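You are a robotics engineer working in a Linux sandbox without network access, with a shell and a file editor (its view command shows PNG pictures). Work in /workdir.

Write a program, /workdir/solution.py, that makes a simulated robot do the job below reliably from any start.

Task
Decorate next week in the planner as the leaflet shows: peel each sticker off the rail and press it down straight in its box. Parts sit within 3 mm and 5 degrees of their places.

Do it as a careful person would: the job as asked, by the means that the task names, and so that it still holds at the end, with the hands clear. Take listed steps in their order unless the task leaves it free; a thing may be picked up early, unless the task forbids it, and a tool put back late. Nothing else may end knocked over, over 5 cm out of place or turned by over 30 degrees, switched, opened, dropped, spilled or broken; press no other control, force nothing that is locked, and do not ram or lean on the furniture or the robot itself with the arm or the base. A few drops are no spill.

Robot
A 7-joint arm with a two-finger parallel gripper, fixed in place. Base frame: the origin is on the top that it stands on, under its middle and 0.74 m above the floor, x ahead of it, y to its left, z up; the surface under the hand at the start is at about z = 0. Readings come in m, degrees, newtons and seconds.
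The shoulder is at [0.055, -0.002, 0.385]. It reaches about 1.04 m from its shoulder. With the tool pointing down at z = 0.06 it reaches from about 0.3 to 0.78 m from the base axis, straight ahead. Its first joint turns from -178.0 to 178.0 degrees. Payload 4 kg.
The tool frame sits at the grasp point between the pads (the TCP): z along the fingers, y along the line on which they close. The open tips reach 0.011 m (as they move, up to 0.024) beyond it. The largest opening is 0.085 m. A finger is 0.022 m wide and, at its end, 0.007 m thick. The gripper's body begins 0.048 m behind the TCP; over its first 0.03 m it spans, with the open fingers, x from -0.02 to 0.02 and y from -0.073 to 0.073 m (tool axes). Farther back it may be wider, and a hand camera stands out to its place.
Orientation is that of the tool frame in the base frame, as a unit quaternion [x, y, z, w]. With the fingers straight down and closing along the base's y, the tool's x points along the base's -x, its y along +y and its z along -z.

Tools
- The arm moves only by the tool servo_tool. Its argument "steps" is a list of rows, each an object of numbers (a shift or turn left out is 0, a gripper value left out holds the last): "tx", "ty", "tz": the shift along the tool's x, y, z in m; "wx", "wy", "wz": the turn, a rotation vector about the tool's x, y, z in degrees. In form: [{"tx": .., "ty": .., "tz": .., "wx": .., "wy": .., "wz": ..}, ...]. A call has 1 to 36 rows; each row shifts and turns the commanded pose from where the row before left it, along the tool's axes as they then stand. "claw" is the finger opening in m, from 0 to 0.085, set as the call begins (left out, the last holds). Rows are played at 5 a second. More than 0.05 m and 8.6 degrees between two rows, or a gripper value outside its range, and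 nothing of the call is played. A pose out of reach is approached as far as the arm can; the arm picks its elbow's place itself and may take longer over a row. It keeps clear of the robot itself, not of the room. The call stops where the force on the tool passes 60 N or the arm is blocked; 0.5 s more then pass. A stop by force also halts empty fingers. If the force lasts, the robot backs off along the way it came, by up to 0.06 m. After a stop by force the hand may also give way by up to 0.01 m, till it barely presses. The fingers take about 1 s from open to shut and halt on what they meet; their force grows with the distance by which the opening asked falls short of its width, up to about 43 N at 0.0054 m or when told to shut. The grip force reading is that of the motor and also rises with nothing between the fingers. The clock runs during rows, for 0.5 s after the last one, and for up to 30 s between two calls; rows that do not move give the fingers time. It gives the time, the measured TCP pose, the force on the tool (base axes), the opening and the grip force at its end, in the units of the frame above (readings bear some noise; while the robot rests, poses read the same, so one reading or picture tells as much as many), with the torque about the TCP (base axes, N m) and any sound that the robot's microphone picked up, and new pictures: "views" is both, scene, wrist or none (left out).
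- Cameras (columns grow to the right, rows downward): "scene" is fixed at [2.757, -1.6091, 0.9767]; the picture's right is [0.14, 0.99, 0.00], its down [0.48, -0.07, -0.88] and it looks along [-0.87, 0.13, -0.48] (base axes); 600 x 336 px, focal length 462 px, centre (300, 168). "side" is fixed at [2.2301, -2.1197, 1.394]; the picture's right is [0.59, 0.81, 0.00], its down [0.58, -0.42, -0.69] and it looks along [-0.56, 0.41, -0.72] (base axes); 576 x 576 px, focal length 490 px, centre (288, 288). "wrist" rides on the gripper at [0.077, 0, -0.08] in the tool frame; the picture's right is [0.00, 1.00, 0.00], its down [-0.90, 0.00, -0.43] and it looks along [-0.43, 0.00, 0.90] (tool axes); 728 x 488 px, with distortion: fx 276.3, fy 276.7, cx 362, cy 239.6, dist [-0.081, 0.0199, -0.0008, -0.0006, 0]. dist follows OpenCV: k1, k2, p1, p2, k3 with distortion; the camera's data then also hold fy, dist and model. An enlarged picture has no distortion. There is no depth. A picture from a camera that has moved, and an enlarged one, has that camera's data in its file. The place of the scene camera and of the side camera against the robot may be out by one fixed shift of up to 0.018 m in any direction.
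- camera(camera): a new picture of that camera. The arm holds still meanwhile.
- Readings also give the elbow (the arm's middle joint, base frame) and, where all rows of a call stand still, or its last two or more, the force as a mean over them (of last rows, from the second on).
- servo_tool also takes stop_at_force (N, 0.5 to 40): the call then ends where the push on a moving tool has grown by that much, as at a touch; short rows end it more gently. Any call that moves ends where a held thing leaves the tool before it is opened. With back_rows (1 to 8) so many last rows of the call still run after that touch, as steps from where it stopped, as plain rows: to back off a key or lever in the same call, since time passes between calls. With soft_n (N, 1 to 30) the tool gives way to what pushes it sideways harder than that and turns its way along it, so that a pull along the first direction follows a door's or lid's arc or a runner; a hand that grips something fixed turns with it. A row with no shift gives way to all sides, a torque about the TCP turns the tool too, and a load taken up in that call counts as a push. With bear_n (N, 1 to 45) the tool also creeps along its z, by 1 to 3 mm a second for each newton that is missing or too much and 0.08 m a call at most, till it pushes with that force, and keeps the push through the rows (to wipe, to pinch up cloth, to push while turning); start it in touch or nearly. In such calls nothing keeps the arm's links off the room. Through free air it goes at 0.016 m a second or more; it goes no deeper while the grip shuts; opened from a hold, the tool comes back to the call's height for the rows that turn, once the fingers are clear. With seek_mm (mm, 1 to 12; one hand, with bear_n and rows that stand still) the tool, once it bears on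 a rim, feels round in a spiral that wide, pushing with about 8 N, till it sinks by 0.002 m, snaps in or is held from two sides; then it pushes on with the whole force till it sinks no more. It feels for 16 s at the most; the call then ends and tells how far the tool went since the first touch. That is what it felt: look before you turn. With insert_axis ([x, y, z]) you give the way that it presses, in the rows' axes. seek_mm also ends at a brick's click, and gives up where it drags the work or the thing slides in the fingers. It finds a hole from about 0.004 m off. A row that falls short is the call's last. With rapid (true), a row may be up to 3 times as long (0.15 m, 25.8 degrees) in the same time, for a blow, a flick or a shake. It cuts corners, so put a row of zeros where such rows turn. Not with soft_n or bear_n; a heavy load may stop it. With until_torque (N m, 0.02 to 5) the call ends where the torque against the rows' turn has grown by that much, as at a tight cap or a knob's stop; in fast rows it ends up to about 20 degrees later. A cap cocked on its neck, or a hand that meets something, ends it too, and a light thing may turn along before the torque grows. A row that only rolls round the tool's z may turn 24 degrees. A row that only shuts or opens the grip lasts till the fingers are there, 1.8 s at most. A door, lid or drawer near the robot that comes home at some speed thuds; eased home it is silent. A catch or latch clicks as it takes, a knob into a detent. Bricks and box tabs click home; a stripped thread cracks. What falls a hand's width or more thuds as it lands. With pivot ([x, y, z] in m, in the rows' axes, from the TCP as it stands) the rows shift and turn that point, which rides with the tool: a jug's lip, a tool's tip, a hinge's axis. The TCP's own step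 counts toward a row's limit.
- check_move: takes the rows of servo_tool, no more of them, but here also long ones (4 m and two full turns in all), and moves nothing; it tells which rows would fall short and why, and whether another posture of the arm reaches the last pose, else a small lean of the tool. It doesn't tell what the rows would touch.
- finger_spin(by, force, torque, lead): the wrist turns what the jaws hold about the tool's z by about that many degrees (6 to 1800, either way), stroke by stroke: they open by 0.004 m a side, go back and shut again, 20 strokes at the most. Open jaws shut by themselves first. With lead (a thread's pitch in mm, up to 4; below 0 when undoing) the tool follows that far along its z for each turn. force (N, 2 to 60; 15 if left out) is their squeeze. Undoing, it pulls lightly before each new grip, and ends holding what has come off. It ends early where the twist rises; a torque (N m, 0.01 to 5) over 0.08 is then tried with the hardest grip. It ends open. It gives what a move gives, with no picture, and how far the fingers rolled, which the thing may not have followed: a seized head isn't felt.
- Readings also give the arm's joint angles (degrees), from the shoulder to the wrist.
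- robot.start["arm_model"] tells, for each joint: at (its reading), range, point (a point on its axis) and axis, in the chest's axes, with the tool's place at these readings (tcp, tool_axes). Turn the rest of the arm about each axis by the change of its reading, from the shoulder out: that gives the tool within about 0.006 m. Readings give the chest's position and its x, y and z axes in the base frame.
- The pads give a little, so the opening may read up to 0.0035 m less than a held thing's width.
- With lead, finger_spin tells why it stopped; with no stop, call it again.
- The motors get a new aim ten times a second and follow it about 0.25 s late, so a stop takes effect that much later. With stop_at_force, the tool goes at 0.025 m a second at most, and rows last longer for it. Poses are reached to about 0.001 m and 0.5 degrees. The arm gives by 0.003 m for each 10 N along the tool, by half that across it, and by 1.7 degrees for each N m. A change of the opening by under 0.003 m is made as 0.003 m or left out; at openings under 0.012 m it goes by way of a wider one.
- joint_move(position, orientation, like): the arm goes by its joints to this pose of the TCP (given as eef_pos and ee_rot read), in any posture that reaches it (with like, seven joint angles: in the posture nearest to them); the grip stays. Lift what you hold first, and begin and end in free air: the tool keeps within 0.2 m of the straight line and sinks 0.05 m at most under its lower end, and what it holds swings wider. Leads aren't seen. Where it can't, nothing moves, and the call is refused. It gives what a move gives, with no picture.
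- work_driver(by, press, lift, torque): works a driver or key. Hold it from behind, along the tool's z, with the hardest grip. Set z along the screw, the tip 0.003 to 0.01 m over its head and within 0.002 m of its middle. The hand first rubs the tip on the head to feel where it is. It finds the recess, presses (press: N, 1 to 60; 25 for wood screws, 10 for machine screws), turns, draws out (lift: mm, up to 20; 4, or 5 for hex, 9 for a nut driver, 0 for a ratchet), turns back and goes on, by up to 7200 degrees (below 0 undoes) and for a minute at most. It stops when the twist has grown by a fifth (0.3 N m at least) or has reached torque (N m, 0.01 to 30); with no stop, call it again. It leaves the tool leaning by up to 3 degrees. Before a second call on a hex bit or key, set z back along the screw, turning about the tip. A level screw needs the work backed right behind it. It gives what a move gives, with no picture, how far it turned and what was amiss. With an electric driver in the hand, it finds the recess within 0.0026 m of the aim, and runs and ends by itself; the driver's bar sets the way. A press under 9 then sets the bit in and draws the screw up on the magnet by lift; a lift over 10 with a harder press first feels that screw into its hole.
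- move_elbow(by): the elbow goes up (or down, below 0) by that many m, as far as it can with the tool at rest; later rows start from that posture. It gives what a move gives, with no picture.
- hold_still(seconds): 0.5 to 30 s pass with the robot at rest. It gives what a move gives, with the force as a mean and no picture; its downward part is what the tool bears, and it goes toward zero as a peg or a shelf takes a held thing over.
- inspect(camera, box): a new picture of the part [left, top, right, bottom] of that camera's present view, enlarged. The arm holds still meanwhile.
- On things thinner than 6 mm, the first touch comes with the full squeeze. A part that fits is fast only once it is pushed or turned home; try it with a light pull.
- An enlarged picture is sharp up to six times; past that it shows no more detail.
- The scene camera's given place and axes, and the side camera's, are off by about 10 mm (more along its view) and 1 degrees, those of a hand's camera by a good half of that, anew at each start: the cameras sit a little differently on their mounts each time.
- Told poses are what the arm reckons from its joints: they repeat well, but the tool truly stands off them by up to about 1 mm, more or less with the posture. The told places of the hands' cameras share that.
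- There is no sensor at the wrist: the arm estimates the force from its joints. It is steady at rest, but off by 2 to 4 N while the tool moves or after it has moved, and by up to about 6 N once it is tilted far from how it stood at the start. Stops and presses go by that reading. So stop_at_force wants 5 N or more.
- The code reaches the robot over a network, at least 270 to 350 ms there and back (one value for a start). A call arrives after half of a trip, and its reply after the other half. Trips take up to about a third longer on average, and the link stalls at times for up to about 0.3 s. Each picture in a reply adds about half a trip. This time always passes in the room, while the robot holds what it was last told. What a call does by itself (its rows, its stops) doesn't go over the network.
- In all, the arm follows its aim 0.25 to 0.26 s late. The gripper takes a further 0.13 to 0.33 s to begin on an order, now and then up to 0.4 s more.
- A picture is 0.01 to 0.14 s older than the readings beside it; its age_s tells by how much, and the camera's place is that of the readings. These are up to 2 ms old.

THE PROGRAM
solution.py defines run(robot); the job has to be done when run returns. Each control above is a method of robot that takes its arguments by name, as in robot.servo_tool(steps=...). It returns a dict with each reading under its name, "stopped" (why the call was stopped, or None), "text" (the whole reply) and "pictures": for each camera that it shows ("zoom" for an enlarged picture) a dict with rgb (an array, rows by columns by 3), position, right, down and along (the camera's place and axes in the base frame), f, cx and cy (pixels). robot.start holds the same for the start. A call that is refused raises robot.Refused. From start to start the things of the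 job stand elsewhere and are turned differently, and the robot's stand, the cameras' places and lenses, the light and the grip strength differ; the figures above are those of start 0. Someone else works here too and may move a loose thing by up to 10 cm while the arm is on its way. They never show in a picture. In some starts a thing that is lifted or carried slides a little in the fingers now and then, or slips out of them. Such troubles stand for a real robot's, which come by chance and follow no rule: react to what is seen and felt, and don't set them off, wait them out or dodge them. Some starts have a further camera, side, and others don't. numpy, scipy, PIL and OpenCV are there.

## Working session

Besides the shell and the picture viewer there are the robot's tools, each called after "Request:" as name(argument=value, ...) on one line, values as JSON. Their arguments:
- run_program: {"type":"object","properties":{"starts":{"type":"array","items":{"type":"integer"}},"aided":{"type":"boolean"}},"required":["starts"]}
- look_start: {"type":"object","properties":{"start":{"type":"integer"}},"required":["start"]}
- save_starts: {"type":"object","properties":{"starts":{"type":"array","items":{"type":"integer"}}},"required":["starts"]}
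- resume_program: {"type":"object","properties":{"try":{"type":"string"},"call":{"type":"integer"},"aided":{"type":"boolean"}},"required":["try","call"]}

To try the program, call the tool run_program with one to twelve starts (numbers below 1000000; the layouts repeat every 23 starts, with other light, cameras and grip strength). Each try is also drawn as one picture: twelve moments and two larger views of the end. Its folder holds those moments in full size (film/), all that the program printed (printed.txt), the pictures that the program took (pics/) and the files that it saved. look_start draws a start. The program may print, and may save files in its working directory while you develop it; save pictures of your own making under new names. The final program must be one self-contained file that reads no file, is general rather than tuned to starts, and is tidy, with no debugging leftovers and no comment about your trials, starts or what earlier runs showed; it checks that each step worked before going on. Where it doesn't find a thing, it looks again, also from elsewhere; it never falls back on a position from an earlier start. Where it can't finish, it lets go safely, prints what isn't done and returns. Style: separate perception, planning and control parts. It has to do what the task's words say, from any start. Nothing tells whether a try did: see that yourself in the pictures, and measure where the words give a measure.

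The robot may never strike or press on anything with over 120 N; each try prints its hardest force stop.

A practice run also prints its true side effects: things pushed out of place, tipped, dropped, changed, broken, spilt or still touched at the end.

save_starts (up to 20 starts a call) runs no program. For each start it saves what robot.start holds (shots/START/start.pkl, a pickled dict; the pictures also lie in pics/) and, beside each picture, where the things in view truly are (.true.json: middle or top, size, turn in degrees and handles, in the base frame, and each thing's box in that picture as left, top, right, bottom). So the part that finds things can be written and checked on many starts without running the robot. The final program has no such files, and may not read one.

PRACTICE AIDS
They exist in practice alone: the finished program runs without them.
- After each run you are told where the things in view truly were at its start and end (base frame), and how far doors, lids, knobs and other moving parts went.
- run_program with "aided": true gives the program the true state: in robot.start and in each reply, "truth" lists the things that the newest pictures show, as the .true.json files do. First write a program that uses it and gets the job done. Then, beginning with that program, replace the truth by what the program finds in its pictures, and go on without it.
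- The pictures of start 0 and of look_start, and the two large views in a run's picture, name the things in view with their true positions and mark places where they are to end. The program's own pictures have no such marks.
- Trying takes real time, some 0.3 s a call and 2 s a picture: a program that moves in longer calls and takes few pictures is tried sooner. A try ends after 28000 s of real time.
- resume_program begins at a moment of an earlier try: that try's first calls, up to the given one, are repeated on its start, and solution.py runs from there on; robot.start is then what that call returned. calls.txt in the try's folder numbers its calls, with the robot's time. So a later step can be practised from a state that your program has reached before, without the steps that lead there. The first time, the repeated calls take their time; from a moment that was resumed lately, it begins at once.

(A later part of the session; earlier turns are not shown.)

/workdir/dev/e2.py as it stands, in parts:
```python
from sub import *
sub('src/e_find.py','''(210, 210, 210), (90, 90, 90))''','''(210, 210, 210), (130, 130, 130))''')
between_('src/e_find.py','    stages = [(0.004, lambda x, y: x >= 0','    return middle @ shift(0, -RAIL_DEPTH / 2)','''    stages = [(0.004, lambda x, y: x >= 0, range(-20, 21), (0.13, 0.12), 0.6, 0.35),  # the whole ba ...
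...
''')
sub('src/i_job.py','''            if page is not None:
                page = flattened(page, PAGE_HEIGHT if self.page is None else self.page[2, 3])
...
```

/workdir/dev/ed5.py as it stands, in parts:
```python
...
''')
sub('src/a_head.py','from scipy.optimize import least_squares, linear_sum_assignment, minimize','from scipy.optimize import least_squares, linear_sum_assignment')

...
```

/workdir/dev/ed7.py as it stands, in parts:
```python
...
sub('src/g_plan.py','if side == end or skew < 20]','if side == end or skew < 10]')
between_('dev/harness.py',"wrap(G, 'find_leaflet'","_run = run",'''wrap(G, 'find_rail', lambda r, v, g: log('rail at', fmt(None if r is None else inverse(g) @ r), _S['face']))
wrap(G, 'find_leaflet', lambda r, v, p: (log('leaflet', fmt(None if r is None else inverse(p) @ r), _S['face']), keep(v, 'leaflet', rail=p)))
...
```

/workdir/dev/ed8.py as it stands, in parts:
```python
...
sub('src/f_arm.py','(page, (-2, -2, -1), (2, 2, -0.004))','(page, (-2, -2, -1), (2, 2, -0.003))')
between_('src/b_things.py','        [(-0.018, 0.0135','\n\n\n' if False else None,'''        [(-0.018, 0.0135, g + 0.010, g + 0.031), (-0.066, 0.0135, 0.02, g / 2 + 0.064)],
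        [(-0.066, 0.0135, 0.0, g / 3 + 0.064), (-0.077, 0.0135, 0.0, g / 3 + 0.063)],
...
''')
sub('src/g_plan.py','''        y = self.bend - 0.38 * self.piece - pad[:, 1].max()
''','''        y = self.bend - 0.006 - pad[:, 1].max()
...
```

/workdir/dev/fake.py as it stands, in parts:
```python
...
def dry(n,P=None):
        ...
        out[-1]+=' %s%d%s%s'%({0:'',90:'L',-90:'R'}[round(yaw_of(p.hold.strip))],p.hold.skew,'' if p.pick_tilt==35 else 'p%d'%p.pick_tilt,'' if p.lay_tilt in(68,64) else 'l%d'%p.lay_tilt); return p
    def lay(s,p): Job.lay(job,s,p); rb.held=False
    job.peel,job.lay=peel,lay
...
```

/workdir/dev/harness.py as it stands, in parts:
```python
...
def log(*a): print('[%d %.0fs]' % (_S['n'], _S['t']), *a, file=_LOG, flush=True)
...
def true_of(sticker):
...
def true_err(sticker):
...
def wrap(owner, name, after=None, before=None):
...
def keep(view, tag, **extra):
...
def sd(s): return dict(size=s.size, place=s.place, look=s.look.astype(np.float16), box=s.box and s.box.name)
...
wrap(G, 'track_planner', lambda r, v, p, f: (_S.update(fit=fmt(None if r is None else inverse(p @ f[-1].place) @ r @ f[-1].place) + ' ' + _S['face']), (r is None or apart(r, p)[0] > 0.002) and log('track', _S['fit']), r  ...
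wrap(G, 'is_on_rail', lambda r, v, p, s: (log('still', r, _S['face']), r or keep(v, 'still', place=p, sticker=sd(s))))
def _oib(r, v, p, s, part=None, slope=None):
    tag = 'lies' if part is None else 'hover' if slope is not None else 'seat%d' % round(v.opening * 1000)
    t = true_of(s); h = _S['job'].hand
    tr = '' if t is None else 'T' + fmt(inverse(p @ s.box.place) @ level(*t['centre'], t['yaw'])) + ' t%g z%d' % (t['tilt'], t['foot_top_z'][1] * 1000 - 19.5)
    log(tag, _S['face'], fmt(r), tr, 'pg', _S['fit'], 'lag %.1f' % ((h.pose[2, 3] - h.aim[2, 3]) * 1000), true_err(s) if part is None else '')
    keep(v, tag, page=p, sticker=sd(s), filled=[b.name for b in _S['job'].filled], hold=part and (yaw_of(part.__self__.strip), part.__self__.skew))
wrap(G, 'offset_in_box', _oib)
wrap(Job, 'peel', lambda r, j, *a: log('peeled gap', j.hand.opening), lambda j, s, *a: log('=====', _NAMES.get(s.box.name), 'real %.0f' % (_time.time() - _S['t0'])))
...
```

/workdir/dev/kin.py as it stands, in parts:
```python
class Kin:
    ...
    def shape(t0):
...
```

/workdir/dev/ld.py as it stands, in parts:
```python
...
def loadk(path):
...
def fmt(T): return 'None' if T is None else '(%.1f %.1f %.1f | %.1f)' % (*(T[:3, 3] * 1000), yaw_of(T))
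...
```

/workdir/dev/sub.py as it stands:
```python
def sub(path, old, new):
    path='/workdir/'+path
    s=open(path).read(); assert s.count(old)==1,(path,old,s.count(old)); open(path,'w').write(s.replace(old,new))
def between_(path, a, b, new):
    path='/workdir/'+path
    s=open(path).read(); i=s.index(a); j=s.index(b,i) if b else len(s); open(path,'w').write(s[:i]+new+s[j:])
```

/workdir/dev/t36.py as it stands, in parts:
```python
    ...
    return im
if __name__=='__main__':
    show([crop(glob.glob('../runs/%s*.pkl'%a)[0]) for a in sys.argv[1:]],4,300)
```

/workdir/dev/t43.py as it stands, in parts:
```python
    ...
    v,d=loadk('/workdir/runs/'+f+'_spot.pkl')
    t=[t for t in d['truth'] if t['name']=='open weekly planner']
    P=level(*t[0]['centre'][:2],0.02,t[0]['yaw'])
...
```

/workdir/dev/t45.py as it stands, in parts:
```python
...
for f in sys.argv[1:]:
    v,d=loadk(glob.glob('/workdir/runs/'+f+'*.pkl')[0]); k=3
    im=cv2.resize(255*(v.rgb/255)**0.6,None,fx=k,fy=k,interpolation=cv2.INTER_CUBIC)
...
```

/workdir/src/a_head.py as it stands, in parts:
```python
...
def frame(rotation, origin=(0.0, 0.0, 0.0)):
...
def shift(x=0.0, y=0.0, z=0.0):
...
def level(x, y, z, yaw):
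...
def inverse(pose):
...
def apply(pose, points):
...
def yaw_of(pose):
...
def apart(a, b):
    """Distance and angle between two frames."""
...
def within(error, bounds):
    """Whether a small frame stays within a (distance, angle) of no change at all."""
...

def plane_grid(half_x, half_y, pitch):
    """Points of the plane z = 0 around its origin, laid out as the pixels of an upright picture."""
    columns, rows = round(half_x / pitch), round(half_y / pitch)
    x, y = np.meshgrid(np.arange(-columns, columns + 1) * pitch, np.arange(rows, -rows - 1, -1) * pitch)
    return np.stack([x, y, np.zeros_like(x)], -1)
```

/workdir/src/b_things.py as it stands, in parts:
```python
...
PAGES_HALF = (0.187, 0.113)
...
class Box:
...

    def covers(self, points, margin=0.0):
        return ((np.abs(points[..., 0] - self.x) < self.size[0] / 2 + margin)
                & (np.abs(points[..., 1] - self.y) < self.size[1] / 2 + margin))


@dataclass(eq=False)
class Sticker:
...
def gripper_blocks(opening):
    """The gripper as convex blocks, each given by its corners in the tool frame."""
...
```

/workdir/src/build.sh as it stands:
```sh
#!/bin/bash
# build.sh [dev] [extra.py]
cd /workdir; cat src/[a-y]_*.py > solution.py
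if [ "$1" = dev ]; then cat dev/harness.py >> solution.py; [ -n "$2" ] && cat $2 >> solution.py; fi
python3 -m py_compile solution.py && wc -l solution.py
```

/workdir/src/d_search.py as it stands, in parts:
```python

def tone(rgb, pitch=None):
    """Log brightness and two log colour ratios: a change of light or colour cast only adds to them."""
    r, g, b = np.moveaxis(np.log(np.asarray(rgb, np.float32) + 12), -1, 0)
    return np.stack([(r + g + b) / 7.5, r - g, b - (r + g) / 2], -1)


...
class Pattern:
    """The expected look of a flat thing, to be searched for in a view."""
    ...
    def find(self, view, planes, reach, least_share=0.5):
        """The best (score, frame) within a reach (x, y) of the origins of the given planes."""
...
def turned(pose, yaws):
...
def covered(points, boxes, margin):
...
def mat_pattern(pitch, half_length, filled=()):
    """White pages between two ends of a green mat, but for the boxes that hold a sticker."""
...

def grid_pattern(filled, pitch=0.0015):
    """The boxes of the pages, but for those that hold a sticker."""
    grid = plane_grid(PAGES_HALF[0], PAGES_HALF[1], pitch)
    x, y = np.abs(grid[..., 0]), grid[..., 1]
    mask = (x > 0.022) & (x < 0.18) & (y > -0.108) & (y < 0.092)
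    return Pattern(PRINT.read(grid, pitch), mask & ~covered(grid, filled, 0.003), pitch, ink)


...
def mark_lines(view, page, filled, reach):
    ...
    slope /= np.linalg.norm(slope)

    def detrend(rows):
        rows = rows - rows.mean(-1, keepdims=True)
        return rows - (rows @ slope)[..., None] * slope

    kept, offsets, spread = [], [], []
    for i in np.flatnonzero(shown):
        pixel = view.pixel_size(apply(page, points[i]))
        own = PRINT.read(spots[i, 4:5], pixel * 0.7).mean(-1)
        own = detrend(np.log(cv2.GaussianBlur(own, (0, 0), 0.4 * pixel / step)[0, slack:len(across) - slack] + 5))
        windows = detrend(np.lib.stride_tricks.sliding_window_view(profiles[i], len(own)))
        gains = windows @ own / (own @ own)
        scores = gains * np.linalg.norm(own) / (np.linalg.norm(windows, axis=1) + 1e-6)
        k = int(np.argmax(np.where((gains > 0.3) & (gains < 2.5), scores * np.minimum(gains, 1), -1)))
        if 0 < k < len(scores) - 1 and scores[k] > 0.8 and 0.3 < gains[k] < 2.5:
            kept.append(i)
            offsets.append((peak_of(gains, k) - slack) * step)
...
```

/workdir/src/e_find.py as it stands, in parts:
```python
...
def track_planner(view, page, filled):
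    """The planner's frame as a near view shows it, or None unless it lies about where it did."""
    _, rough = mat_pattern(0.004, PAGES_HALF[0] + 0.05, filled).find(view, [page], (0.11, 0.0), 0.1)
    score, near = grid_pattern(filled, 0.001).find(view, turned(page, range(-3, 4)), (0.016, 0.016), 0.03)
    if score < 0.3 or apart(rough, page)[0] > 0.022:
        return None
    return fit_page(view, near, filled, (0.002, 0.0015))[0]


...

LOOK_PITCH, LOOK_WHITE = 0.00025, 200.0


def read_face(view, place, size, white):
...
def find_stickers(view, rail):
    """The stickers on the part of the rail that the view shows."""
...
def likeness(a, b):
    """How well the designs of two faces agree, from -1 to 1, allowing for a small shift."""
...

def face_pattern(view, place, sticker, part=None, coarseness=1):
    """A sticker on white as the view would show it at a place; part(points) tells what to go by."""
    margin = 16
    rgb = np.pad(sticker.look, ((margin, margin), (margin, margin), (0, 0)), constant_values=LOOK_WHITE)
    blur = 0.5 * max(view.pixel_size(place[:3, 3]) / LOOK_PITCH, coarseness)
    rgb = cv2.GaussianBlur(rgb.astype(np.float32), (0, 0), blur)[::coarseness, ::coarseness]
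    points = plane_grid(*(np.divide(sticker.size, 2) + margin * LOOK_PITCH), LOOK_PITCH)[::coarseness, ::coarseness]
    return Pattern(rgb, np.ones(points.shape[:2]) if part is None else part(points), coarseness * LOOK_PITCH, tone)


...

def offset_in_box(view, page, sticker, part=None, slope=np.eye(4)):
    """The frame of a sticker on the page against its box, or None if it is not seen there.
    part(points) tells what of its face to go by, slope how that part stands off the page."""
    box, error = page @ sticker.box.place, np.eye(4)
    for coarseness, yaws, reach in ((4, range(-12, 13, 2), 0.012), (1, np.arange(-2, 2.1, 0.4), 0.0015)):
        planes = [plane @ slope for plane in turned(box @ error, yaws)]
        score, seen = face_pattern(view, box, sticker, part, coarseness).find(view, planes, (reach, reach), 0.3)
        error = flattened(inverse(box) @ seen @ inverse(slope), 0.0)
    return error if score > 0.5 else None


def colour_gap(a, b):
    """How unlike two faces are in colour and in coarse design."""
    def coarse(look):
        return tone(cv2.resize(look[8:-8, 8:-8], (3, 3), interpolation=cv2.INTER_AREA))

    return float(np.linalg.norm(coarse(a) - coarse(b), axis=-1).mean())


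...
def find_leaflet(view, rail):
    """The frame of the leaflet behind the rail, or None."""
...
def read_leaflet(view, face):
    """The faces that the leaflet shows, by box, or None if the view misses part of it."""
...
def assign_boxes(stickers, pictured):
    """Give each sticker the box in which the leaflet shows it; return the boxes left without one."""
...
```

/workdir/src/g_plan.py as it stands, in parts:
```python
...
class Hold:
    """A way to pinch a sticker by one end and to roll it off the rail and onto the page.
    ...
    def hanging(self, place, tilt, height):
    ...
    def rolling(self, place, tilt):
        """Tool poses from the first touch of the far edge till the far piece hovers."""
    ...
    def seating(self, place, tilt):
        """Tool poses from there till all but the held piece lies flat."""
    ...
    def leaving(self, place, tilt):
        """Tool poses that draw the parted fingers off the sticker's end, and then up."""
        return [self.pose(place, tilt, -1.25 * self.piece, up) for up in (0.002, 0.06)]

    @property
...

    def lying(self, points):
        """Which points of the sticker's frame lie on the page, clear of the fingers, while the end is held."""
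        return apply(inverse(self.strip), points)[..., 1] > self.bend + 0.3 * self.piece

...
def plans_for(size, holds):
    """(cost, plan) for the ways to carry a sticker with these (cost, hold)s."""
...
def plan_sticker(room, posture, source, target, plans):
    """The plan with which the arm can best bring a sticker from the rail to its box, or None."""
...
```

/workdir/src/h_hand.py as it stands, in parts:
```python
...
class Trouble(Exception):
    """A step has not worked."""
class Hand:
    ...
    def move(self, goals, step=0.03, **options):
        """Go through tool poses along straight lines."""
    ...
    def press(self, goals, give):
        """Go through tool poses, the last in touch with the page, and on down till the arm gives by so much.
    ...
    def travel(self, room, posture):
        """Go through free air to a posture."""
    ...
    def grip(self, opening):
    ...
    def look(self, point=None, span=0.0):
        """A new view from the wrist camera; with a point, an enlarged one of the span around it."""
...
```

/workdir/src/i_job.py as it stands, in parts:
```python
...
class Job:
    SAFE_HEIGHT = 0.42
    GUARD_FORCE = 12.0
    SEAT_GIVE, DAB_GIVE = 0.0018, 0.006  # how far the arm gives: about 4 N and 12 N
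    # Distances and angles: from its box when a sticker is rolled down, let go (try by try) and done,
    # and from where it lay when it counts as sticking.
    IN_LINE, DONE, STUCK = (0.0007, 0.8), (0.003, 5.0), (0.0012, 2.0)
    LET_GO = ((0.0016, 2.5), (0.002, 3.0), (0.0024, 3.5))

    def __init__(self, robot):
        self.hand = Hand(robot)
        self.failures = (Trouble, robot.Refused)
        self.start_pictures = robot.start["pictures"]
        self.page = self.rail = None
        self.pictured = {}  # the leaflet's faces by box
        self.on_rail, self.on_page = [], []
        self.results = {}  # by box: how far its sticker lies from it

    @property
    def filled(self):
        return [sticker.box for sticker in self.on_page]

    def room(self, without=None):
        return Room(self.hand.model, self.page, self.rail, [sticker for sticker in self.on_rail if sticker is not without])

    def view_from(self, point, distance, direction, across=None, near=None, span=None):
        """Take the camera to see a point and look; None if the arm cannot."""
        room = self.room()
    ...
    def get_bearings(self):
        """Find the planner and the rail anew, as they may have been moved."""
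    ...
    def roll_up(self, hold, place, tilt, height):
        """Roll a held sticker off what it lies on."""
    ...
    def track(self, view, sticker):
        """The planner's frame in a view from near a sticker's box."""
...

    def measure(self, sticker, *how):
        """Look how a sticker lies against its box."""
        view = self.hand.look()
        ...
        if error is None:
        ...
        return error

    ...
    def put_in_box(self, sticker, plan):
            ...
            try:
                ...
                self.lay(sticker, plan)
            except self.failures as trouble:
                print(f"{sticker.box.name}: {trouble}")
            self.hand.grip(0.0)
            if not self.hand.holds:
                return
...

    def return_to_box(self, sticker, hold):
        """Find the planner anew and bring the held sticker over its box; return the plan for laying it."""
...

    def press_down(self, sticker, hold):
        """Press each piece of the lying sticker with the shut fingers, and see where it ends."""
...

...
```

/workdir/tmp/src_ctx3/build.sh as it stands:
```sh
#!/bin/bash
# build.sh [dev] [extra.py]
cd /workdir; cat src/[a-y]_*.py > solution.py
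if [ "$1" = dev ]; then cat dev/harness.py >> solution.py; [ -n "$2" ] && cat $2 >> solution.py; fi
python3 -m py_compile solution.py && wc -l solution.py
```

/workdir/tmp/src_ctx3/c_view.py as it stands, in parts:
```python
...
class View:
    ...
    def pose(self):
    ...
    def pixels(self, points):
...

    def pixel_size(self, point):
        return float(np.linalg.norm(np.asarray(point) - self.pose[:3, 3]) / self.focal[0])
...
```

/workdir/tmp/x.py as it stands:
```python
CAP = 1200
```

View /workdir/pics/a.png

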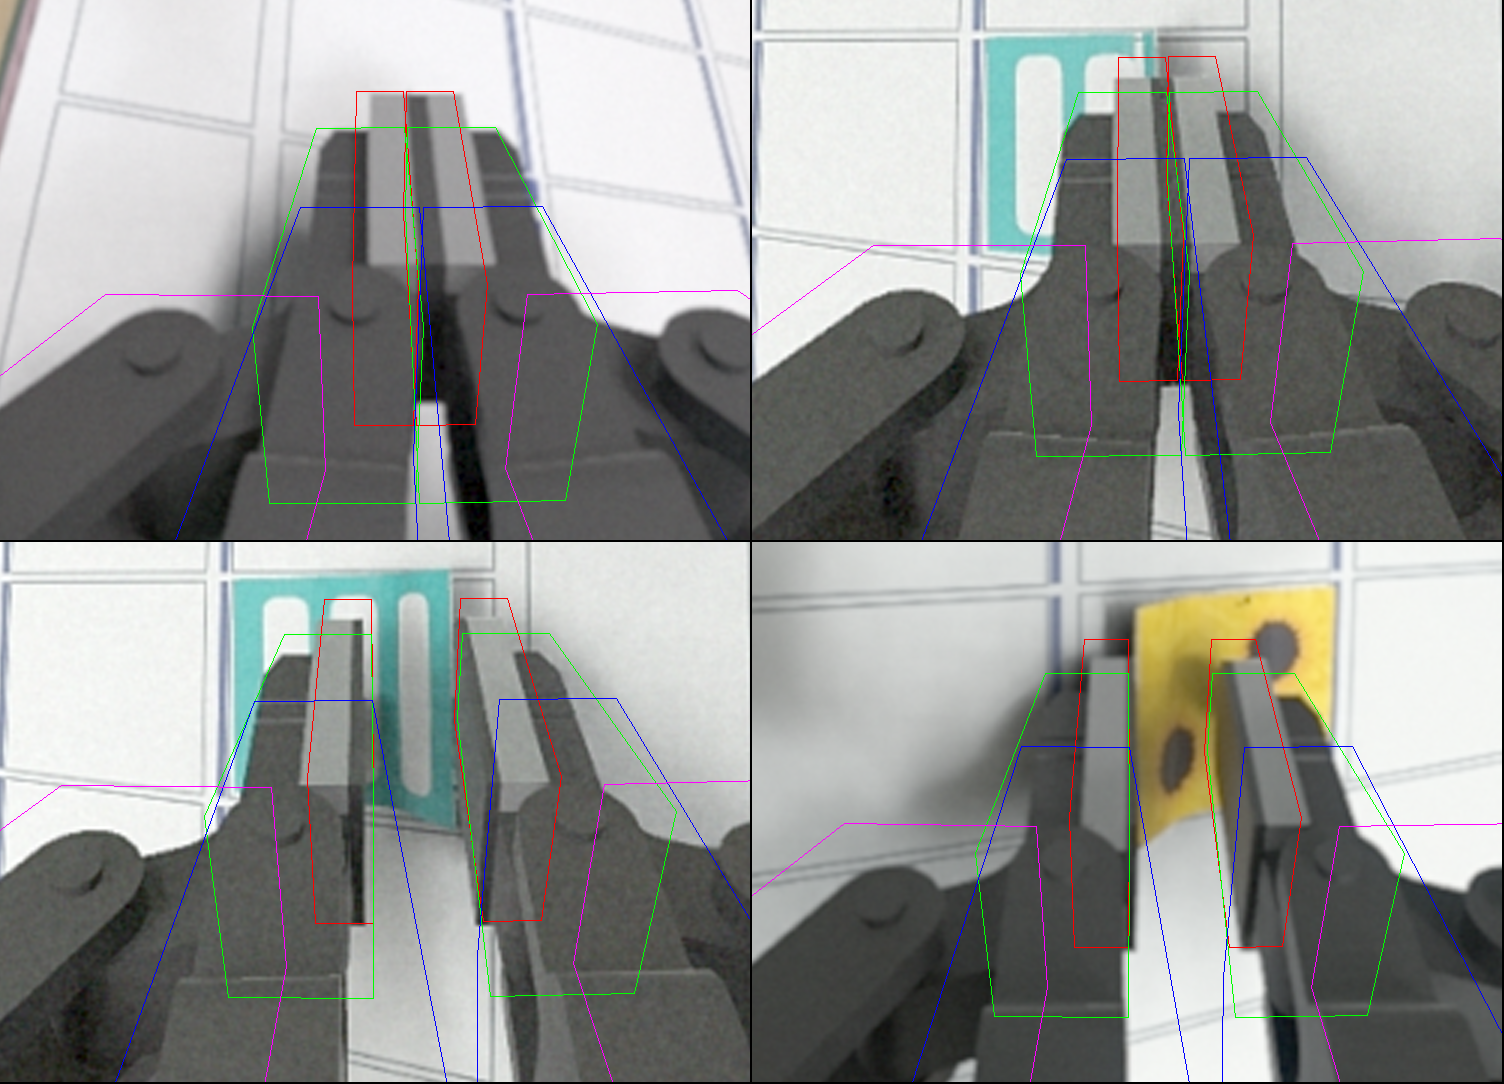

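```bash
cd /workdir/dev; cp -r ../src /workdir/tmp/src_ctx5; cat > e3.py <<'E'
from sub import *
between_('src/c_view.py','    def pixel_size','def tone' if False else None,'''    def pixel_size(self, points):
        return np.linalg.norm(np.asarray(points) - self.pose[:3, 3], axis=-1) / self.focal[0]

    def slant_pixel_size(self, points):
        """How far a pixel stretches over a level surface at these points."""
        rays = np.asarray(points) - self.pose[:3, 3]
        return self.pixel_size(points) * np.linalg.norm(rays, axis=-1) / np.abs(rays[..., 2])

    def _clear_of_gripper(self, opening):
        """The gripper hides what its pads may cover, and what looks black where the rest of it may be."""
        def widened(mask, share):
            size = 2 * round(self.focal[0] * share) + 1
            return cv2.dilate(mask.astype(np.uint8), np.ones((size, size), np.uint8))

        def outline(blocks):
            mask = np.zeros(self.rgb.shape[:2], np.uint8)
            for block in blocks:
                cv2.fillConvexPoly(mask, cv2.convexHull(np.round(self.pixels(apply(self.tool, block))).astype(np.int32)), 1)
            return widened(mask, 0.015 if self.mount.values.any() else 0.05)

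        hidden = np.zeros(self.rgb.shape[:2], np.uint8)
        if self.tool is not None:
            blocks = gripper_blocks(opening)
            black = cv2.blur(self.rgb, (3, 3)).max(-1) < 0.36 * np.percentile(self.rgb, 97)
            hidden = outline(blocks[:2]) | outline(blocks) & widened(black, 0.007)
        hidden[:2], hidden[-2:], hidden[:, :2], hidden[:, -2:] = 1, 1, 1, 1
        return 1 - hidden
''')
between_('src/e_find.py','def offset_in_box','def colour_gap','''class Face:
    """A sticker on white paper, to be read like a view at points of its own frame."""

    def __init__(self, sticker, blur):
        self.rgb = cv2.GaussianBlur(np.pad(sticker.look, ((24, 24), (24, 24), (0, 0)), constant_values=LOOK_WHITE).astype(np.float32),
                                    (0, 0), blur / LOOK_PITCH)

    def read(self, points):
        uv = (points[..., :2] * (1, -1) / LOOK_PITCH + (np.array(self.rgb.shape[1::-1]) - 1) / 2).astype(np.float32)
        return cv2.remap(self.rgb, uv, None, cv2.INTER_LINEAR, borderMode=cv2.BORDER_REPLICATE), np.ones(uv.shape[:2], bool)


def offset_in_box(view, page, sticker, others, part):
    """The frame of a sticker on the page against its box (None if it is not seen there), and how much of the
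    box's area the view shows. part(points) tells what of the box to go by; the other boxes are left out."""
    box, error = page @ sticker.box.place, np.eye(4)
    for pitch, yaws, reach in ((0.001, range(-12, 13, 2), 0.012), (LOOK_PITCH, np.arange(-2, 2.1, 0.4), 0.0015)):
        grid = plane_grid(*(np.divide(sticker.size, 2) + 0.004), pitch)
        rgb, shown = view.read(apply(box, grid))
        mask = shown & part(grid) & ~covered(apply(sticker.box.place, grid), others, 0.002)
        area = (mask & sticker.box.covers(apply(sticker.box.place, grid))).sum() * pitch ** 2
        if not area:
            return None, 0.0
        face = Face(sticker, 0.5 * max(view.pixel_size(box[:3, 3]), pitch))
        score, box_on_face = Pattern(rgb, mask, pitch, tone).find(face, turned(inverse(error), yaws), (reach, reach))
        error = inverse(box_on_face)
    return error if score > 0.5 else None, area


''')
sub('src/d_search.py','''def grid_pattern(filled, pitch=0.0015):
    """The boxes of the pages, but for those that hold a sticker."""
    grid = plane_grid(PAGES_HALF[0], PAGES_HALF[1], pitch)
    x, y = np.abs(grid[..., 0]), grid[..., 1]
    mask = (x > 0.022) & (x < 0.18) & (y > -0.108) & (y < 0.092)
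''','''def everything(points):
    return np.ones(points.shape[:-1], bool)


def grid_pattern(filled, pitch=0.0015, part=everything):
    """The boxes of the pages, but for those that hold a sticker; part(points) tells what of them to go by."""
    grid = plane_grid(PAGES_HALF[0], PAGES_HALF[1], pitch)
    x, y = np.abs(grid[..., 0]), grid[..., 1]
    mask = (x > 0.022) & (x < 0.18) & (y > -0.108) & (y < 0.092) & part(grid)
''')
sub('src/e_find.py','''    _, rough = mat_pattern(0.004, PAGES_HALF[0] + 0.05, filled).find(view, [page], (0.11, 0.0), 0.1)
    score, near = grid_pattern(filled, 0.001).find(view, turned(page, range(-3, 4)), (0.016, 0.016), 0.03)
''','''    def sharp(points):
        points = apply(page, points)
        return view.read(points)[1] & (view.slant_pixel_size(points) < 0.0014)

    _, rough = mat_pattern(0.004, PAGES_HALF[0] + 0.05, filled).find(view, [page], (0.11, 0.0), 0.1)
    score, near = grid_pattern(filled, 0.001, sharp).find(view, turned(page, range(-3, 4)), (0.016, 0.016), 0.5)
''')
sub('src/d_search.py','''        pixel = view.pixel_size(apply(page, points[i]))
''','''        pixel = 0.001 / np.linalg.norm(np.subtract(*view.pixels(apply(page, [points[i], points[i] + 0.001 * normals[i]]))))
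''')
E
python3 e3.py; cat > t46.py <<'E'
from ld import *
sc=[]
_f=Pattern.find
def f(*a,**k):
    r=_f(*a,**k); sc.append(round(r[0],2)); return r
Pattern.find=f
def one(fn):
    v,d=loadk(fn); sc.clear(); P=d['page']
    fl=d['filled']+([d['sticker'].box] if 'sticker' in d else [])
    box=fl[-1]
    r=track_planner(v,P@level(0.003,-0.002,0,0.5),fl)
    t=[t for t in d['truth'] if t['name']=='open weekly planner']
    TP=level(*t[0]['centre'][:2],0.02,t[0]['yaw']) if t else P
    out='%-22s trk %-24s %s'%(fn[18:-4].replace('start',''),fmt(None if r is None else inverse(TP@box.place)@r@box.place),sc)
    if 'sticker' in d and 'hover' not in fn and r is not None:
        s=d['sticker']; sc.clear()
        part=everything if d['hold'] is None else Hold(s.size,round(d['hold'][0]),d['hold'][1],1).lying
        e,a=offset_in_box(v,r,s,d['filled'],part)
        out+=' | %s %s %.0f'%(fmt(e),sc[-1:],a*1e6)
    return out
if __name__=='__main__':
    for pat in sys.argv[1:]:
        for fn in sorted(glob.glob('/workdir/runs/'+pat+'.pkl')): print(one(fn).replace(' 0.0 |',' |'),flush=True)
E
python3 t46.py '028_start7/*hover' '028_start7/*notrack' '028_start[01]/*hover' '028_start19/*hover' '028_start2/*seat*' '028_start2/*lies' '028_start5/*seat*' '028_start5/*lies' | sort -s -k1,1
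```

```text
0/043_hover            trk (-0.5 0.4 0.8 | 0.0)     [0.75, 0.96]
0/062_hover            trk (-0.4 0.6 0.8 | 0.0)     [0.75, 0.96]
0/064_hover            trk (-0.5 0.6 0.8 | 0.0)     [0.77, 0.97]
0/066_hover            trk (-0.6 0.5 0.7 | 0.1)     [0.76, 0.97]
0/088_hover            trk (-0.6 0.6 0.7 | 0.0)     [0.76, 0.95]
0/090_hover            trk (-0.8 0.6 0.7 | 0.0)     [0.76, 0.95]
0/092_hover            trk (-0.6 0.6 0.9 | -0.0)    [0.76, 0.97]
0/094_hover            trk (-0.5 0.7 0.9 | -0.0)    [0.76, 0.97]
0/096_hover            trk (-0.4 0.6 0.9 | 0.0)     [0.76, 0.97]
0/102_hover            trk (-0.4 0.6 0.8 | 0.0)     [0.76, 0.96]
0/104_hover            trk (-0.5 0.3 0.2 | 0.0)     [0.76, 0.97]
0/106_hover            trk (-0.7 0.6 0.9 | -0.0)    [0.76, 0.96]
0/108_hover            trk (-0.6 0.5 0.7 | -0.0)    [0.76, 0.96]
0/110_hover            trk (-0.5 0.8 0.9 | -0.0)    [0.76, 0.96]
0/140_hover            trk (-0.4 0.4 0.9 | 0.0)     [0.75, 0.83]
0/142_hover            trk (-0.4 0.2 0.8 | -0.0)    [0.76, 0.96]
0/144_hover            trk (-0.5 0.4 0.8 | -0.0)    [0.76, 0.96]
0/146_hover            trk (-0.6 0.4 1.1 | -0.0)    [0.77, 0.96]
0/148_hover            trk (-0.6 0.3 0.7 | 0.0)     [0.76, 0.96]
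0/154_hover            trk (-0.7 0.1 1.0 | -0.0)    [0.76, 0.96]
0/156_hover            trk (-0.6 0.3 0.9 | -0.0)    [0.76, 0.96]
0/158_hover            trk (-0.6 0.3 0.9 | -0.0)    [0.76, 0.96]
1/045_hover            trk (-2.2 -0.8 1.4 | -0.0)   [0.75, 0.91]
1/065_hover            trk (-2.2 -0.8 1.2 | 0.0)    [0.75, 0.91]
1/085_hover            trk (-2.3 -1.0 1.1 | 0.0)    [0.75, 0.92]
1/105_hover            trk (-2.2 -0.8 1.2 | 0.0)    [0.75, 0.92]
19/046_hover           trk (-0.7 0.3 0.5 | 0.1)     [0.75, 0.96]
19/048_hover           trk (-0.7 0.3 0.8 | 0.1)     [0.76, 0.95]
19/050_hover           trk (-0.8 0.5 0.8 | 0.1)     [0.76, 0.96]
19/070_hover           trk (-0.6 0.6 0.7 | 0.1)     [0.75, 0.96]
19/072_hover           trk (-0.5 0.4 0.8 | 0.1)     [0.75, 0.96]
19/074_hover           trk (-0.6 0.3 0.6 | 0.1)     [0.76, 0.96]
19/076_hover           trk (-0.6 0.3 0.5 | 0.1)     [0.75, 0.95]
19/078_hover           trk (-0.6 0.4 0.7 | 0.1)     [0.75, 0.96]
19/100_hover           trk (-0.6 0.4 0.8 | 0.1)     [0.75, 0.93]
19/102_hover           trk (-0.7 0.5 0.8 | 0.1)     [0.76, 0.96]
19/104_hover           trk (-0.5 0.3 0.7 | 0.1)     [0.76, 0.96]
19/106_hover           trk (-0.8 0.6 0.3 | 0.2)     [0.76, 0.96]
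19/108_hover           trk (-0.7 0.4 0.7 | 0.1)     [0.76, 0.96]
19/138_hover           trk (-0.8 0.2 0.7 | 0.1)     [0.75, 0.93]
19/140_hover           trk (-0.6 0.3 0.7 | 0.1)     [0.76, 0.96]
19/142_hover           trk (-0.6 0.3 0.7 | 0.1)     [0.76, 0.96]
19/144_hover           trk (-0.6 0.3 0.8 | 0.1)     [0.76, 0.96]
19/146_hover           trk (-0.5 0.1 0.9 | 0.1)     [0.76, 0.93]
2/079_seat0            trk (1.1 1.0 0.3 | -0.1)     [0.59, 0.94] | (-0.5 0.2 | -1.2) [0.95] 651
2/081_seat5            trk (1.1 0.9 0.3 | -0.1)     [0.59, 0.95] | (-0.5 0.2 | -1.2) [0.94] 545
2/083_seat13           trk (1.1 0.9 0.4 | -0.1)     [0.6, 0.96] | (-0.2 0.7 | -0.4) [0.94] 412
2/090_lies             trk (-0.1 0.1 0.4 | -0.1)    [0.64, 0.96] | None [] 0
2/099_lies             trk (0.2 -0.1 0.2 | -0.1)    [0.64, 0.96] | None [] 0
2/120_seat0            trk (0.7 1.1 0.6 | -0.1)     [0.74, 0.9] | (0.5 0.5 | -0.4) [0.97] 581
2/122_seat4            trk (0.9 0.9 0.9 | -0.1)     [0.74, 0.93] | (0.5 0.7 | -0.8) [0.97] 484
2/124_seat13           trk (1.0 0.9 0.9 | -0.1)     [0.75, 0.94] | (0.5 0.7 | -0.8) [0.96] 329
2/129_lies             trk (-0.0 -0.2 0.7 | -0.1)   [0.78, 0.97] | None [] 0
2/138_lies             trk (-0.0 -0.3 0.5 | -0.1)   [0.78, 0.97] | None [] 0
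2/159_seat0            trk (0.4 0.5 0.7 | -0.1)     [0.57, 0.93] | (0.0 0.0 | 0.4) [0.94] 760
2/161_seat5            trk (0.4 0.6 0.6 | -0.1)     [0.57, 0.93] | (0.0 0.0 | 0.4) [0.93] 687
2/163_seat13           trk (0.5 0.6 0.7 | -0.1)     [0.56, 0.91] | (-0.2 0.7 | -0.4) [0.89] 544
2/168_lies             trk (0.2 -0.2 0.5 | -0.0)    [0.63, 0.95] | None [] 0
2/177_lies             trk (0.3 -0.2 0.4 | -0.0)    [0.63, 0.95] | None [] 0
2/204_seat0            trk (-0.0 0.6 0.5 | -0.2)    [0.48, 0.93] | (-0.2 0.7 | 0.8) [0.95] 752
2/206_seat5            trk (-0.2 0.5 0.4 | -0.1)    [0.49, 0.92] | (-0.2 0.7 | 0.8) [0.95] 704
2/208_seat13           trk (-0.3 0.7 0.4 | -0.1)    [0.51, 0.92] | (0.3 0.7 | 1.6) [0.95] 551
2/215_lies             trk (-0.2 0.1 0.4 | -0.1)    [0.56, 0.93] | None [] 0
2/224_lies             trk (-0.1 0.1 0.4 | -0.2)    [0.56, 0.93] | None [] 0
5/087_seat0            trk (-2.0 0.2 0.7 | 0.1)     [0.42, 0.95] | (-0.5 0.7 | 0.4) [0.97] 744
5/089_seat5            trk (-2.0 -0.1 1.0 | 0.1)    [0.34, 0.95] | (-0.5 0.7 | 0.4) [0.97] 680
5/091_seat13           trk (-2.1 -0.2 0.8 | 0.1)    [0.34, 0.94] | (-0.5 0.7 | -0.4) [0.98] 534
5/096_lies             trk (-1.7 0.1 0.7 | 0.1)     [0.75, 0.96] | None [] 0
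5/105_lies             trk (-1.7 -0.3 0.7 | 0.2)    [0.75, 0.96] | None [] 0
5/126_seat0            trk (-1.6 -0.0 0.6 | 0.1)    [0.51, 0.93] | (-0.0 0.7 | 0.4) [0.93] 754
5/128_seat5            trk (-1.8 -0.1 0.6 | 0.1)    [0.52, 0.93] | (-0.0 0.7 | 0.4) [0.93] 694
5/130_seat13           trk (-1.7 -0.1 0.6 | 0.1)    [0.52, 0.93] | (-0.0 0.7 | 0.4) [0.92] 557
5/135_lies             trk (-1.8 -0.2 0.9 | 0.2)    [0.55, 0.96] | None [] 0
5/144_lies             trk (-1.5 0.7 1.0 | 0.2)     [0.55, 0.95] | None [] 0
5/165_seat0            trk (-1.5 0.7 0.5 | 0.2)     [0.4, 0.95] | (0.2 0.5 | -0.8) [0.95] 689
5/167_seat5            trk (-1.5 0.6 0.6 | 0.2)     [0.39, 0.95] | (0.2 0.2 | 0.4) [0.95] 615
5/169_seat13           trk (-1.5 0.7 0.5 | 0.2)     [0.41, 0.95] | (0.2 0.5 | 0.4) [0.93] 458
5/177_lies             trk (-1.3 0.5 1.1 | 0.2)     [0.54, 0.93] | None [] 0
5/186_lies             trk (-1.5 0.6 0.6 | 0.2)     [0.54, 0.93] | None [] 0
5/215_seat0            trk (-1.0 0.8 0.2 | 0.2)     [0.78, 0.95] | (1.3 -1.0 | 1.2) [0.96] 649
5/217_seat5            trk (-1.0 0.8 0.2 | 0.2)     [0.78, 0.95] | (1.3 -1.0 | 1.2) [0.96] 522
5/219_seat13           trk (-1.0 0.8 0.3 | 0.2)     [0.77, 0.95] | (1.5 -0.8 | 2.0) [0.95] 291
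5/235_seat1            trk (-1.2 0.7 0.2 | 0.2)     [0.78, 0.96] | (1.0 0.8 | 0.8) [0.95] 703
5/237_seat5            trk (-1.2 0.6 0.5 | 0.2)     [0.78, 0.96] | (0.3 -2.7 | 0.8) [0.96] 625
5/262_seat0            trk (-1.1 0.2 0.2 | 0.1)     [0.78, 0.95] | (1.0 -1.3 | 1.2) [0.96] 694
5/264_seat5            trk (-1.2 0.3 0.6 | 0.1)     [0.78, 0.95] | (1.0 -1.2 | 1.2) [0.96] 617
5/279_seat0            trk (-1.0 0.6 0.3 | 0.1)     [0.77, 0.95] | (-0.5 2.2 | -1.2) [0.98] 627
5/294_seat0            trk (-1.2 0.3 0.4 | 0.1)     [0.78, 0.95] | (-0.5 1.5 | -0.8) [0.96] 668
5/296_seat3            trk (-1.1 0.4 0.3 | 0.1)     [0.77, 0.95] | (-0.4 3.2 | 0.0) [0.98] 586
5/318_seat0            trk (-1.3 0.3 0.6 | 0.1)     [0.78, 0.95] | (1.0 0.5 | 0.4) [0.96] 674
5/320_seat5            trk (-1.2 0.3 0.6 | 0.1)     [0.78, 0.95] | (0.7 0.5 | -0.4) [0.96] 556
5/322_seat13           trk (-1.3 0.3 0.4 | 0.1)     [0.77, 0.95] | (1.0 0.3 | 0.4) [0.93] 325
5/327_lies             trk (-1.3 -0.2 0.9 | 0.1)    [0.56, 0.95] | None [] 0
5/336_lies             trk (-1.4 -0.0 0.6 | 0.1)    [0.55, 0.95] | None [] 0
7/065_hover            trk (-1.4 1.7 0.9 | -0.3)    [0.78, 0.95]
7/082_notrack          trk (-1.3 1.6 0.6 | -0.3)    [0.78, 0.97]
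7/102_notrack          trk (-1.4 1.5 0.5 | -0.3)    [0.78, 0.95]
7/122_notrack          trk (-1.3 1.5 0.6 | -0.3)    [0.78, 0.96]
```

```bash
cd /workdir/dev; cat > e4.py <<'E'
from sub import *
sub('src/e_find.py','if score < 0.3 or apart(rough','if score < 0.55 or apart(rough')
between_('src/e_find.py','def face_pattern','class Face','')
sub('src/e_find.py','''        self.rgb = cv2.GaussianBlur(np.pad(sticker.look, ((24, 24), (24, 24), (0, 0)), constant_values=LOOK_WHITE).astype(np.float32),
                                    (0, 0), blur / LOOK_PITCH)
''','''        rgb = np.pad(sticker.look, ((24, 24), (24, 24), (0, 0)), constant_values=LOOK_WHITE)
        self.rgb = cv2.GaussianBlur(rgb.astype(np.float32), (0, 0), blur / LOOK_PITCH)
''')
between_('src/e_find.py','def offset_in_box','def colour_gap','''def match_face(view, place, sticker, part, searches):
    """Find a sticker near a place, going by part(points) of that place as far as the view shows it, in searches
    of (pitch, yaws, reach). Return the score, its frame against the place, and the area of it that is in sight."""
    score, offset = Pattern.HIDDEN, np.eye(4)
    for pitch, yaws, reach in searches:
        grid = plane_grid(*(np.divide(sticker.size, 2) + 0.004), pitch)
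        rgb, shown = view.read(apply(place, grid))
        mask = shown & part(grid)
        area = (mask & inside(grid, sticker.size)).sum() * pitch ** 2
        if area < LEAST_SIGHT:
            return Pattern.HIDDEN, np.eye(4), area
        face = Face(sticker, 0.5 * max(view.pixel_size(place[:3, 3]), pitch))
        planes = turned(inverse(offset), yaws if area > SIGHT_FOR_TURN else [0])
        score, place_on_face = Pattern(rgb, mask, pitch, tone).find(face, planes, (reach, reach))
        offset = inverse(place_on_face)
    return score, offset, area


def is_on_rail(view, place, sticker):
    """Whether what the fingers leave in sight of a sticker agrees with its sitting at this place."""
    def over_white(points):
        return inside(points, sticker.size) | (points[..., 1] > 0)

    score, _, area = match_face(view, place, sticker, over_white, [(0.001, [0], 0.003)])
    return score > 0.4 or area < SIGHT_FOR_TURN


def offset_in_box(view, page, sticker, filled, part):
    """The frame of a sticker on the page against its box, going by part(points) of the box; None if it is not there.
    A sticker that the gripper hides is taken to lie true."""
    def in_question(points):
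        return part(points) & ~covered(apply(sticker.box.place, points), set(filled) - {sticker.box}, 0.002)

    searches = (0.001, range(-12, 13, 2), 0.012), (LOOK_PITCH, np.arange(-2, 2.1, 0.4), 0.0015)
    score, offset, _ = match_face(view, page @ sticker.box.place, sticker, in_question, searches)
    return offset if score > 0.6 or score == Pattern.HIDDEN else None


''')
sub('src/e_find.py','''LOOK_PITCH, LOOK_WHITE = 0.00025, 200.0
''','''LOOK_PITCH, LOOK_WHITE = 0.00025, 200.0
LEAST_SIGHT, SIGHT_FOR_TURN = 40e-6, 220e-6  # areas of a sticker that tell its place, and its turn too
''')
sub('src/a_head.py','''def plane_grid(''','''def inside(points, size):
    """Which points lie over a rectangle of this size around the origin."""
    return (np.abs(points[..., :2]) < np.divide(size, 2)).all(-1)


def plane_grid(''')
between_('src/b_things.py','    def covers','@dataclass(eq=False)','''    def covers(self, points, margin=0.0):
        return inside(points - (self.x, self.y, 0), np.add(self.size, 2 * margin))


''')
between_('src/g_plan.py','    @property\n    def hovering','    def lying','''    def slack(self, tilt):
        """How far the sticker slides out of the fingers as they shut on it at this tilt."""
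        return shift(*apply(self.strip, (0, 0.0105 * (1 - np.cos(np.radians(tilt))), 0)))

''')
sub('src/g_plan.py','''        """Tool poses that draw the parted fingers off the sticker's end, and then up."""
        return [self.pose(place, tilt, -1.25 * self.piece, up) for up in (0.002, 0.06)]
''','''        """Tool poses that draw the parted fingers off the sticker's end, and then up."""
        return [self.pose(place, tilt, -1.25 * self.piece, up) for up in (0.002, 0.06)]
''')
between_('src/i_job.py','    def measure','    def return_to_box','''    def measure(self, sticker, part=everything):
        """Look how a sticker lies against its box."""
        view = self.hand.look()
        error = offset_in_box(view, self.track(view, sticker), sticker, self.filled, part)
        if error is None:
            raise Trouble("it is not seen in its box")
        return error

    def let_go(self, sticker, hold, bounds):
        """Part the fingers in two steps; return whether the sticker stays within the bounds."""
        for opening in (hold.LOOSE, hold.PARTED):
            self.hand.grip(opening)
            if not within(self.measure(sticker, hold.lying), np.add(bounds, self.SETTLING)):
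                return False
        return True

    def lay(self, sticker, plan, all_bounds):
        """Roll the held sticker into its box, and again till it lies within the bounds of that try; then draw
        the fingers off it. If it never lies well, they keep it."""
        hand, hold, tilt = self.hand, plan.hold, plan.lay_tilt
        hand.move([hold.hanging(self.page @ sticker.box.place, tilt, 0.08)], 0.045)
        self.track(hand.look(), sticker)
        place = self.page @ sticker.box.place @ inverse(hold.slack(plan.pick_tilt))
        hand.move([hold.hanging(place, tilt, 0.006)] + hold.rolling(place, tilt)[:1])
        try:
            hand.move(hold.rolling(place, tilt), 0.006)
            for bounds in all_bounds:
                hand.press(hold.seating(place, tilt), self.SEAT_GIVE)
                error = self.measure(sticker, hold.lying)
                if within(error, bounds) and self.let_go(sticker, hold, bounds):
                    break
                true_place = inverse(self.page) @ place @ inverse(error)
                hand.grip(0.0)
                hand.move(hold.seating(place, tilt)[::-1] + hold.rolling(place, tilt)[:3:-1], 0.003)
                self.track(hand.look(), sticker)
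                place = self.page @ true_place
                hand.move(hold.rolling(place, tilt)[4:], 0.003)
            else:
                raise Trouble("it does not stay in its box")
        except self.failures:
            hand.grip(0.0)
            self.roll_up(hold, place, tilt, 0.08)
            raise
        away, above = hold.leaving(place, tilt)
        hand.move([hold.pose(place, tilt), away], 0.003)
        hand.move([above])

    def put_in_box(self, sticker, plan):
        """Lay the held sticker, starting over while it is still in the fingers. The last try lets it go however it lies."""
        for attempt, all_bounds in enumerate([self.LET_GO] * 3 + [self.LET_GO + [(1.0, 180.0)]]):
            try:
                if attempt:
                    plan = self.return_to_box(sticker, plan)
                self.lay(sticker, plan, all_bounds)
            except self.failures as trouble:
                print(f"{sticker.box.name}: {trouble}")
            self.hand.grip(0.0)
            if not self.hand.holds:
                return
        raise Trouble(f"the sticker for {sticker.box.name} stays in the fingers")

''')
between_('src/i_job.py','    def return_to_box','    def press_down','''    def return_to_box(self, sticker, former):
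        """Find the planner anew and bring the held sticker over its box; return the plan for laying it."""
        self.get_bearings()
        room = self.room()
        plans = [(cost, plan) for cost, plan in plans_for(sticker.size, [(0.0, former.hold)]) if plan.pick_tilt == former.pick_tilt]
        plan = plan_sticker(room, self.hand.posture, None, self.page @ sticker.box.place, plans)
        if plan is None:
            raise Trouble("the arm has no way to lay it")
        self.hand.travel(room, plan.posture)
        return plan

''')
between_('src/i_job.py','    # Distances and angles: from its box','    def __init__','''    # Distances and angles from its box: for a sticker to be let go (try by try), what that may add, and when it is done.
    LET_GO, SETTLING, DONE = [(0.0015, 2.5), (0.0017, 2.8), (0.002, 3.2)], (0.0005, 1.0), (0.003, 5.0)

''')
sub('src/i_job.py','''            except self.failures as trouble:
                print(f"{sticker.box.name}: {trouble}")
        raise Trouble(f"the sticker for {sticker.box.name} cannot be pressed down")
''','''            except self.failures as trouble:
                print(f"{sticker.box.name}: {trouble}")
''')
# harness
between_('dev/harness.py','def _oib','wrap(G, \'offset_in_box\'','''wrap(G, 'match_face', lambda r, *a: _S.update(area='%.0f' % (r[2] * 1e6), face='%.2f' % r[0]))
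def _oib(r, v, p, s, filled, part):
    whole = part is everything
    tag = 'lies' if whole else 'seat%d' % round(v.opening * 1000)
    t = true_of(s); h = _S['job'].hand
    tr = '' if t is None else 'T' + fmt(inverse(p @ s.box.place) @ level(*t['centre'], t['yaw'])) + ' t%g' % t['tilt']
    log(tag, _S['face'], fmt(r), 'a' + _S['area'], tr, 'pg', _S['fit'], 'lag %.1f' % ((h.pose[2, 3] - h.aim[2, 3]) * 1000), true_err(s) if whole else '')
    keep(v, tag, page=p, sticker=sd(s), filled=[b.name for b in filled], hold=None if whole else (yaw_of(part.__self__.strip), part.__self__.skew))
''')
sub('dev/harness.py',"log('still', r, _S['face'])","log('still', r, _S['face'], _S['area'])")
sub('dev/t46.py',"e,a=offset_in_box(v,r,s,d['filled'],part)","e=offset_in_box(v,r,s,d['filled'],part); a=0")
sub('dev/fake.py',"def lay(s,p): Job.lay(job,s,p)","def lay(s,p,b): Job.lay(job,s,p,b)")
E
python3 e4.py; python3 t46.py '028_start2/1[0-3]*lies' '028_start2/12*seat*' | cut -c1-140; python3 fake.py 0; cat > t47.py <<'E'
from ld import *
import itertools
# assignment gaps: right vs wrong pairs
for run in sorted(glob.glob('/workdir/runs/028_*')):
    v,d=loadk(sorted(glob.glob(run+'/*_leaflet.pkl'))[-1]); pic=read_leaflet(v,find_leaflet(v,d['rail']))
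    found=[]
    for f in sorted(glob.glob(run+'/*_rail.pkl'))[:2]:
        v,d=loadk(f)
        found+=[s for s in find_stickers(v,d['rail']) if all(apart(s.place,o.place)[0]>0.02 for o in found)]
    assign_boxes(found,pic)
    right=[colour_gap(s.look,pic[s.box]) for s in found]; wrong=[colour_gap(s.look,pic[b]) for s in found for b in pic if b!=s.box and b.size==s.size]
    lr=[likeness(s.look,pic[s.box]) for s in found]; lw=[likeness(s.look,pic[b]) for s in found for b in pic if b!=s.box and b.size==s.size]
    print(run[-8:],len(pic),len(found),'right max %.2f wrong min %.2f | like right min %.2f wrong max %.2f'%(max(right),min(wrong),min(lr),max(lw)))
E
python3 t47.py
```

```text
2/129_lies             trk (-0.0 -0.2 0.7 | -0.1)   [0.78, 0.97] | (0.0 0.7 | -0.8) [0.95] 0
2/138_lies             trk (-0.0 -0.3 0.5 | -0.1)   [0.78, 0.97] | (0.3 0.7 | -0.4) [0.95] 0
2/120_seat0            trk (0.7 1.1 0.6 | -0.1)     [0.74, 0.9] | (0.5 0.5 | -0.4) [0.97] 0
2/122_seat4            trk (0.9 0.9 0.9 | -0.1)     [0.74, 0.93] | (0.5 0.7 | -0.8) [0.97] 0
2/124_seat13           trk (1.0 0.9 0.9 | -0.1)     [0.75, 0.94] | (0.5 0.7 | -0.8) [0.96] 0
0 10/10 t603 cpu7 st0.5 blu 45, yel 0, gre 15, bla 15, tea 15, red 38, pin 45, bro 55, pur R-8l56, ora R-8
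8_start0 10 10 right max 0.24 wrong min 0.21 | like right min 0.76 wrong max 0.22
8_start1 10 10 right max 0.13 wrong min 0.28 | like right min 0.75 wrong max 0.27
_start16 10 10 right max 0.17 wrong min 0.25 | like right min 0.75 wrong max 0.29
_start18 10 5 right max 0.29 wrong min 0.20 | like right min 0.77 wrong max 0.23
_start19 10 10 right max 0.23 wrong min 0.22 | like right min 0.86 wrong max 0.24
8_start2 10 10 right max 0.29 wrong min 0.20 | like right min 0.70 wrong max 0.35
8_start5 10 5 right max 0.25 wrong min 0.26 | like right min 0.69 wrong max 0.30
8_start7 10 10 right max 0.14 wrong min 0.25 | like right min 0.64 wrong max 0.37
```

```bash
cd /workdir/dev; cat > e5.py <<'E'
from sub import *
between_('src/e_find.py','def assign_boxes',None,'''def assign_boxes(stickers, pictured):
    """Give each sticker the box in which the leaflet shows it; return the boxes left without one."""
    def match(sticker, box):
        return likeness(sticker.look, pictured[box]) - colour_gap(sticker.look, pictured[box]) if sticker.size == box.size else -9.0

    boxes = list(pictured)
    matches = np.array([[match(sticker, box) for box in boxes] for sticker in stickers]).reshape(len(stickers), len(boxes))
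    for sticker in stickers:
        sticker.box = None
    for i, j in zip(*linear_sum_assignment(matches, maximize=True)):
        if matches[i, j] > 0.12:
            stickers[i].box = boxes[j]
    return [box for box in boxes if all(sticker.box != box for sticker in stickers)]
''')
E
python3 e5.py; python3 t47.py | cut -c1-20; cd ..; echo "CAP = 2700" > tmp/x.py; src/build.sh dev tmp/x.py
```

```text
8_start0 10 10 right
8_start1 10 10 right
_start16 10 10 right
_start18 10 5 right 
_start19 10 10 right
8_start2 10 10 right
8_start5 10 5 right 
8_start7 10 10 right
1664 solution.py
```

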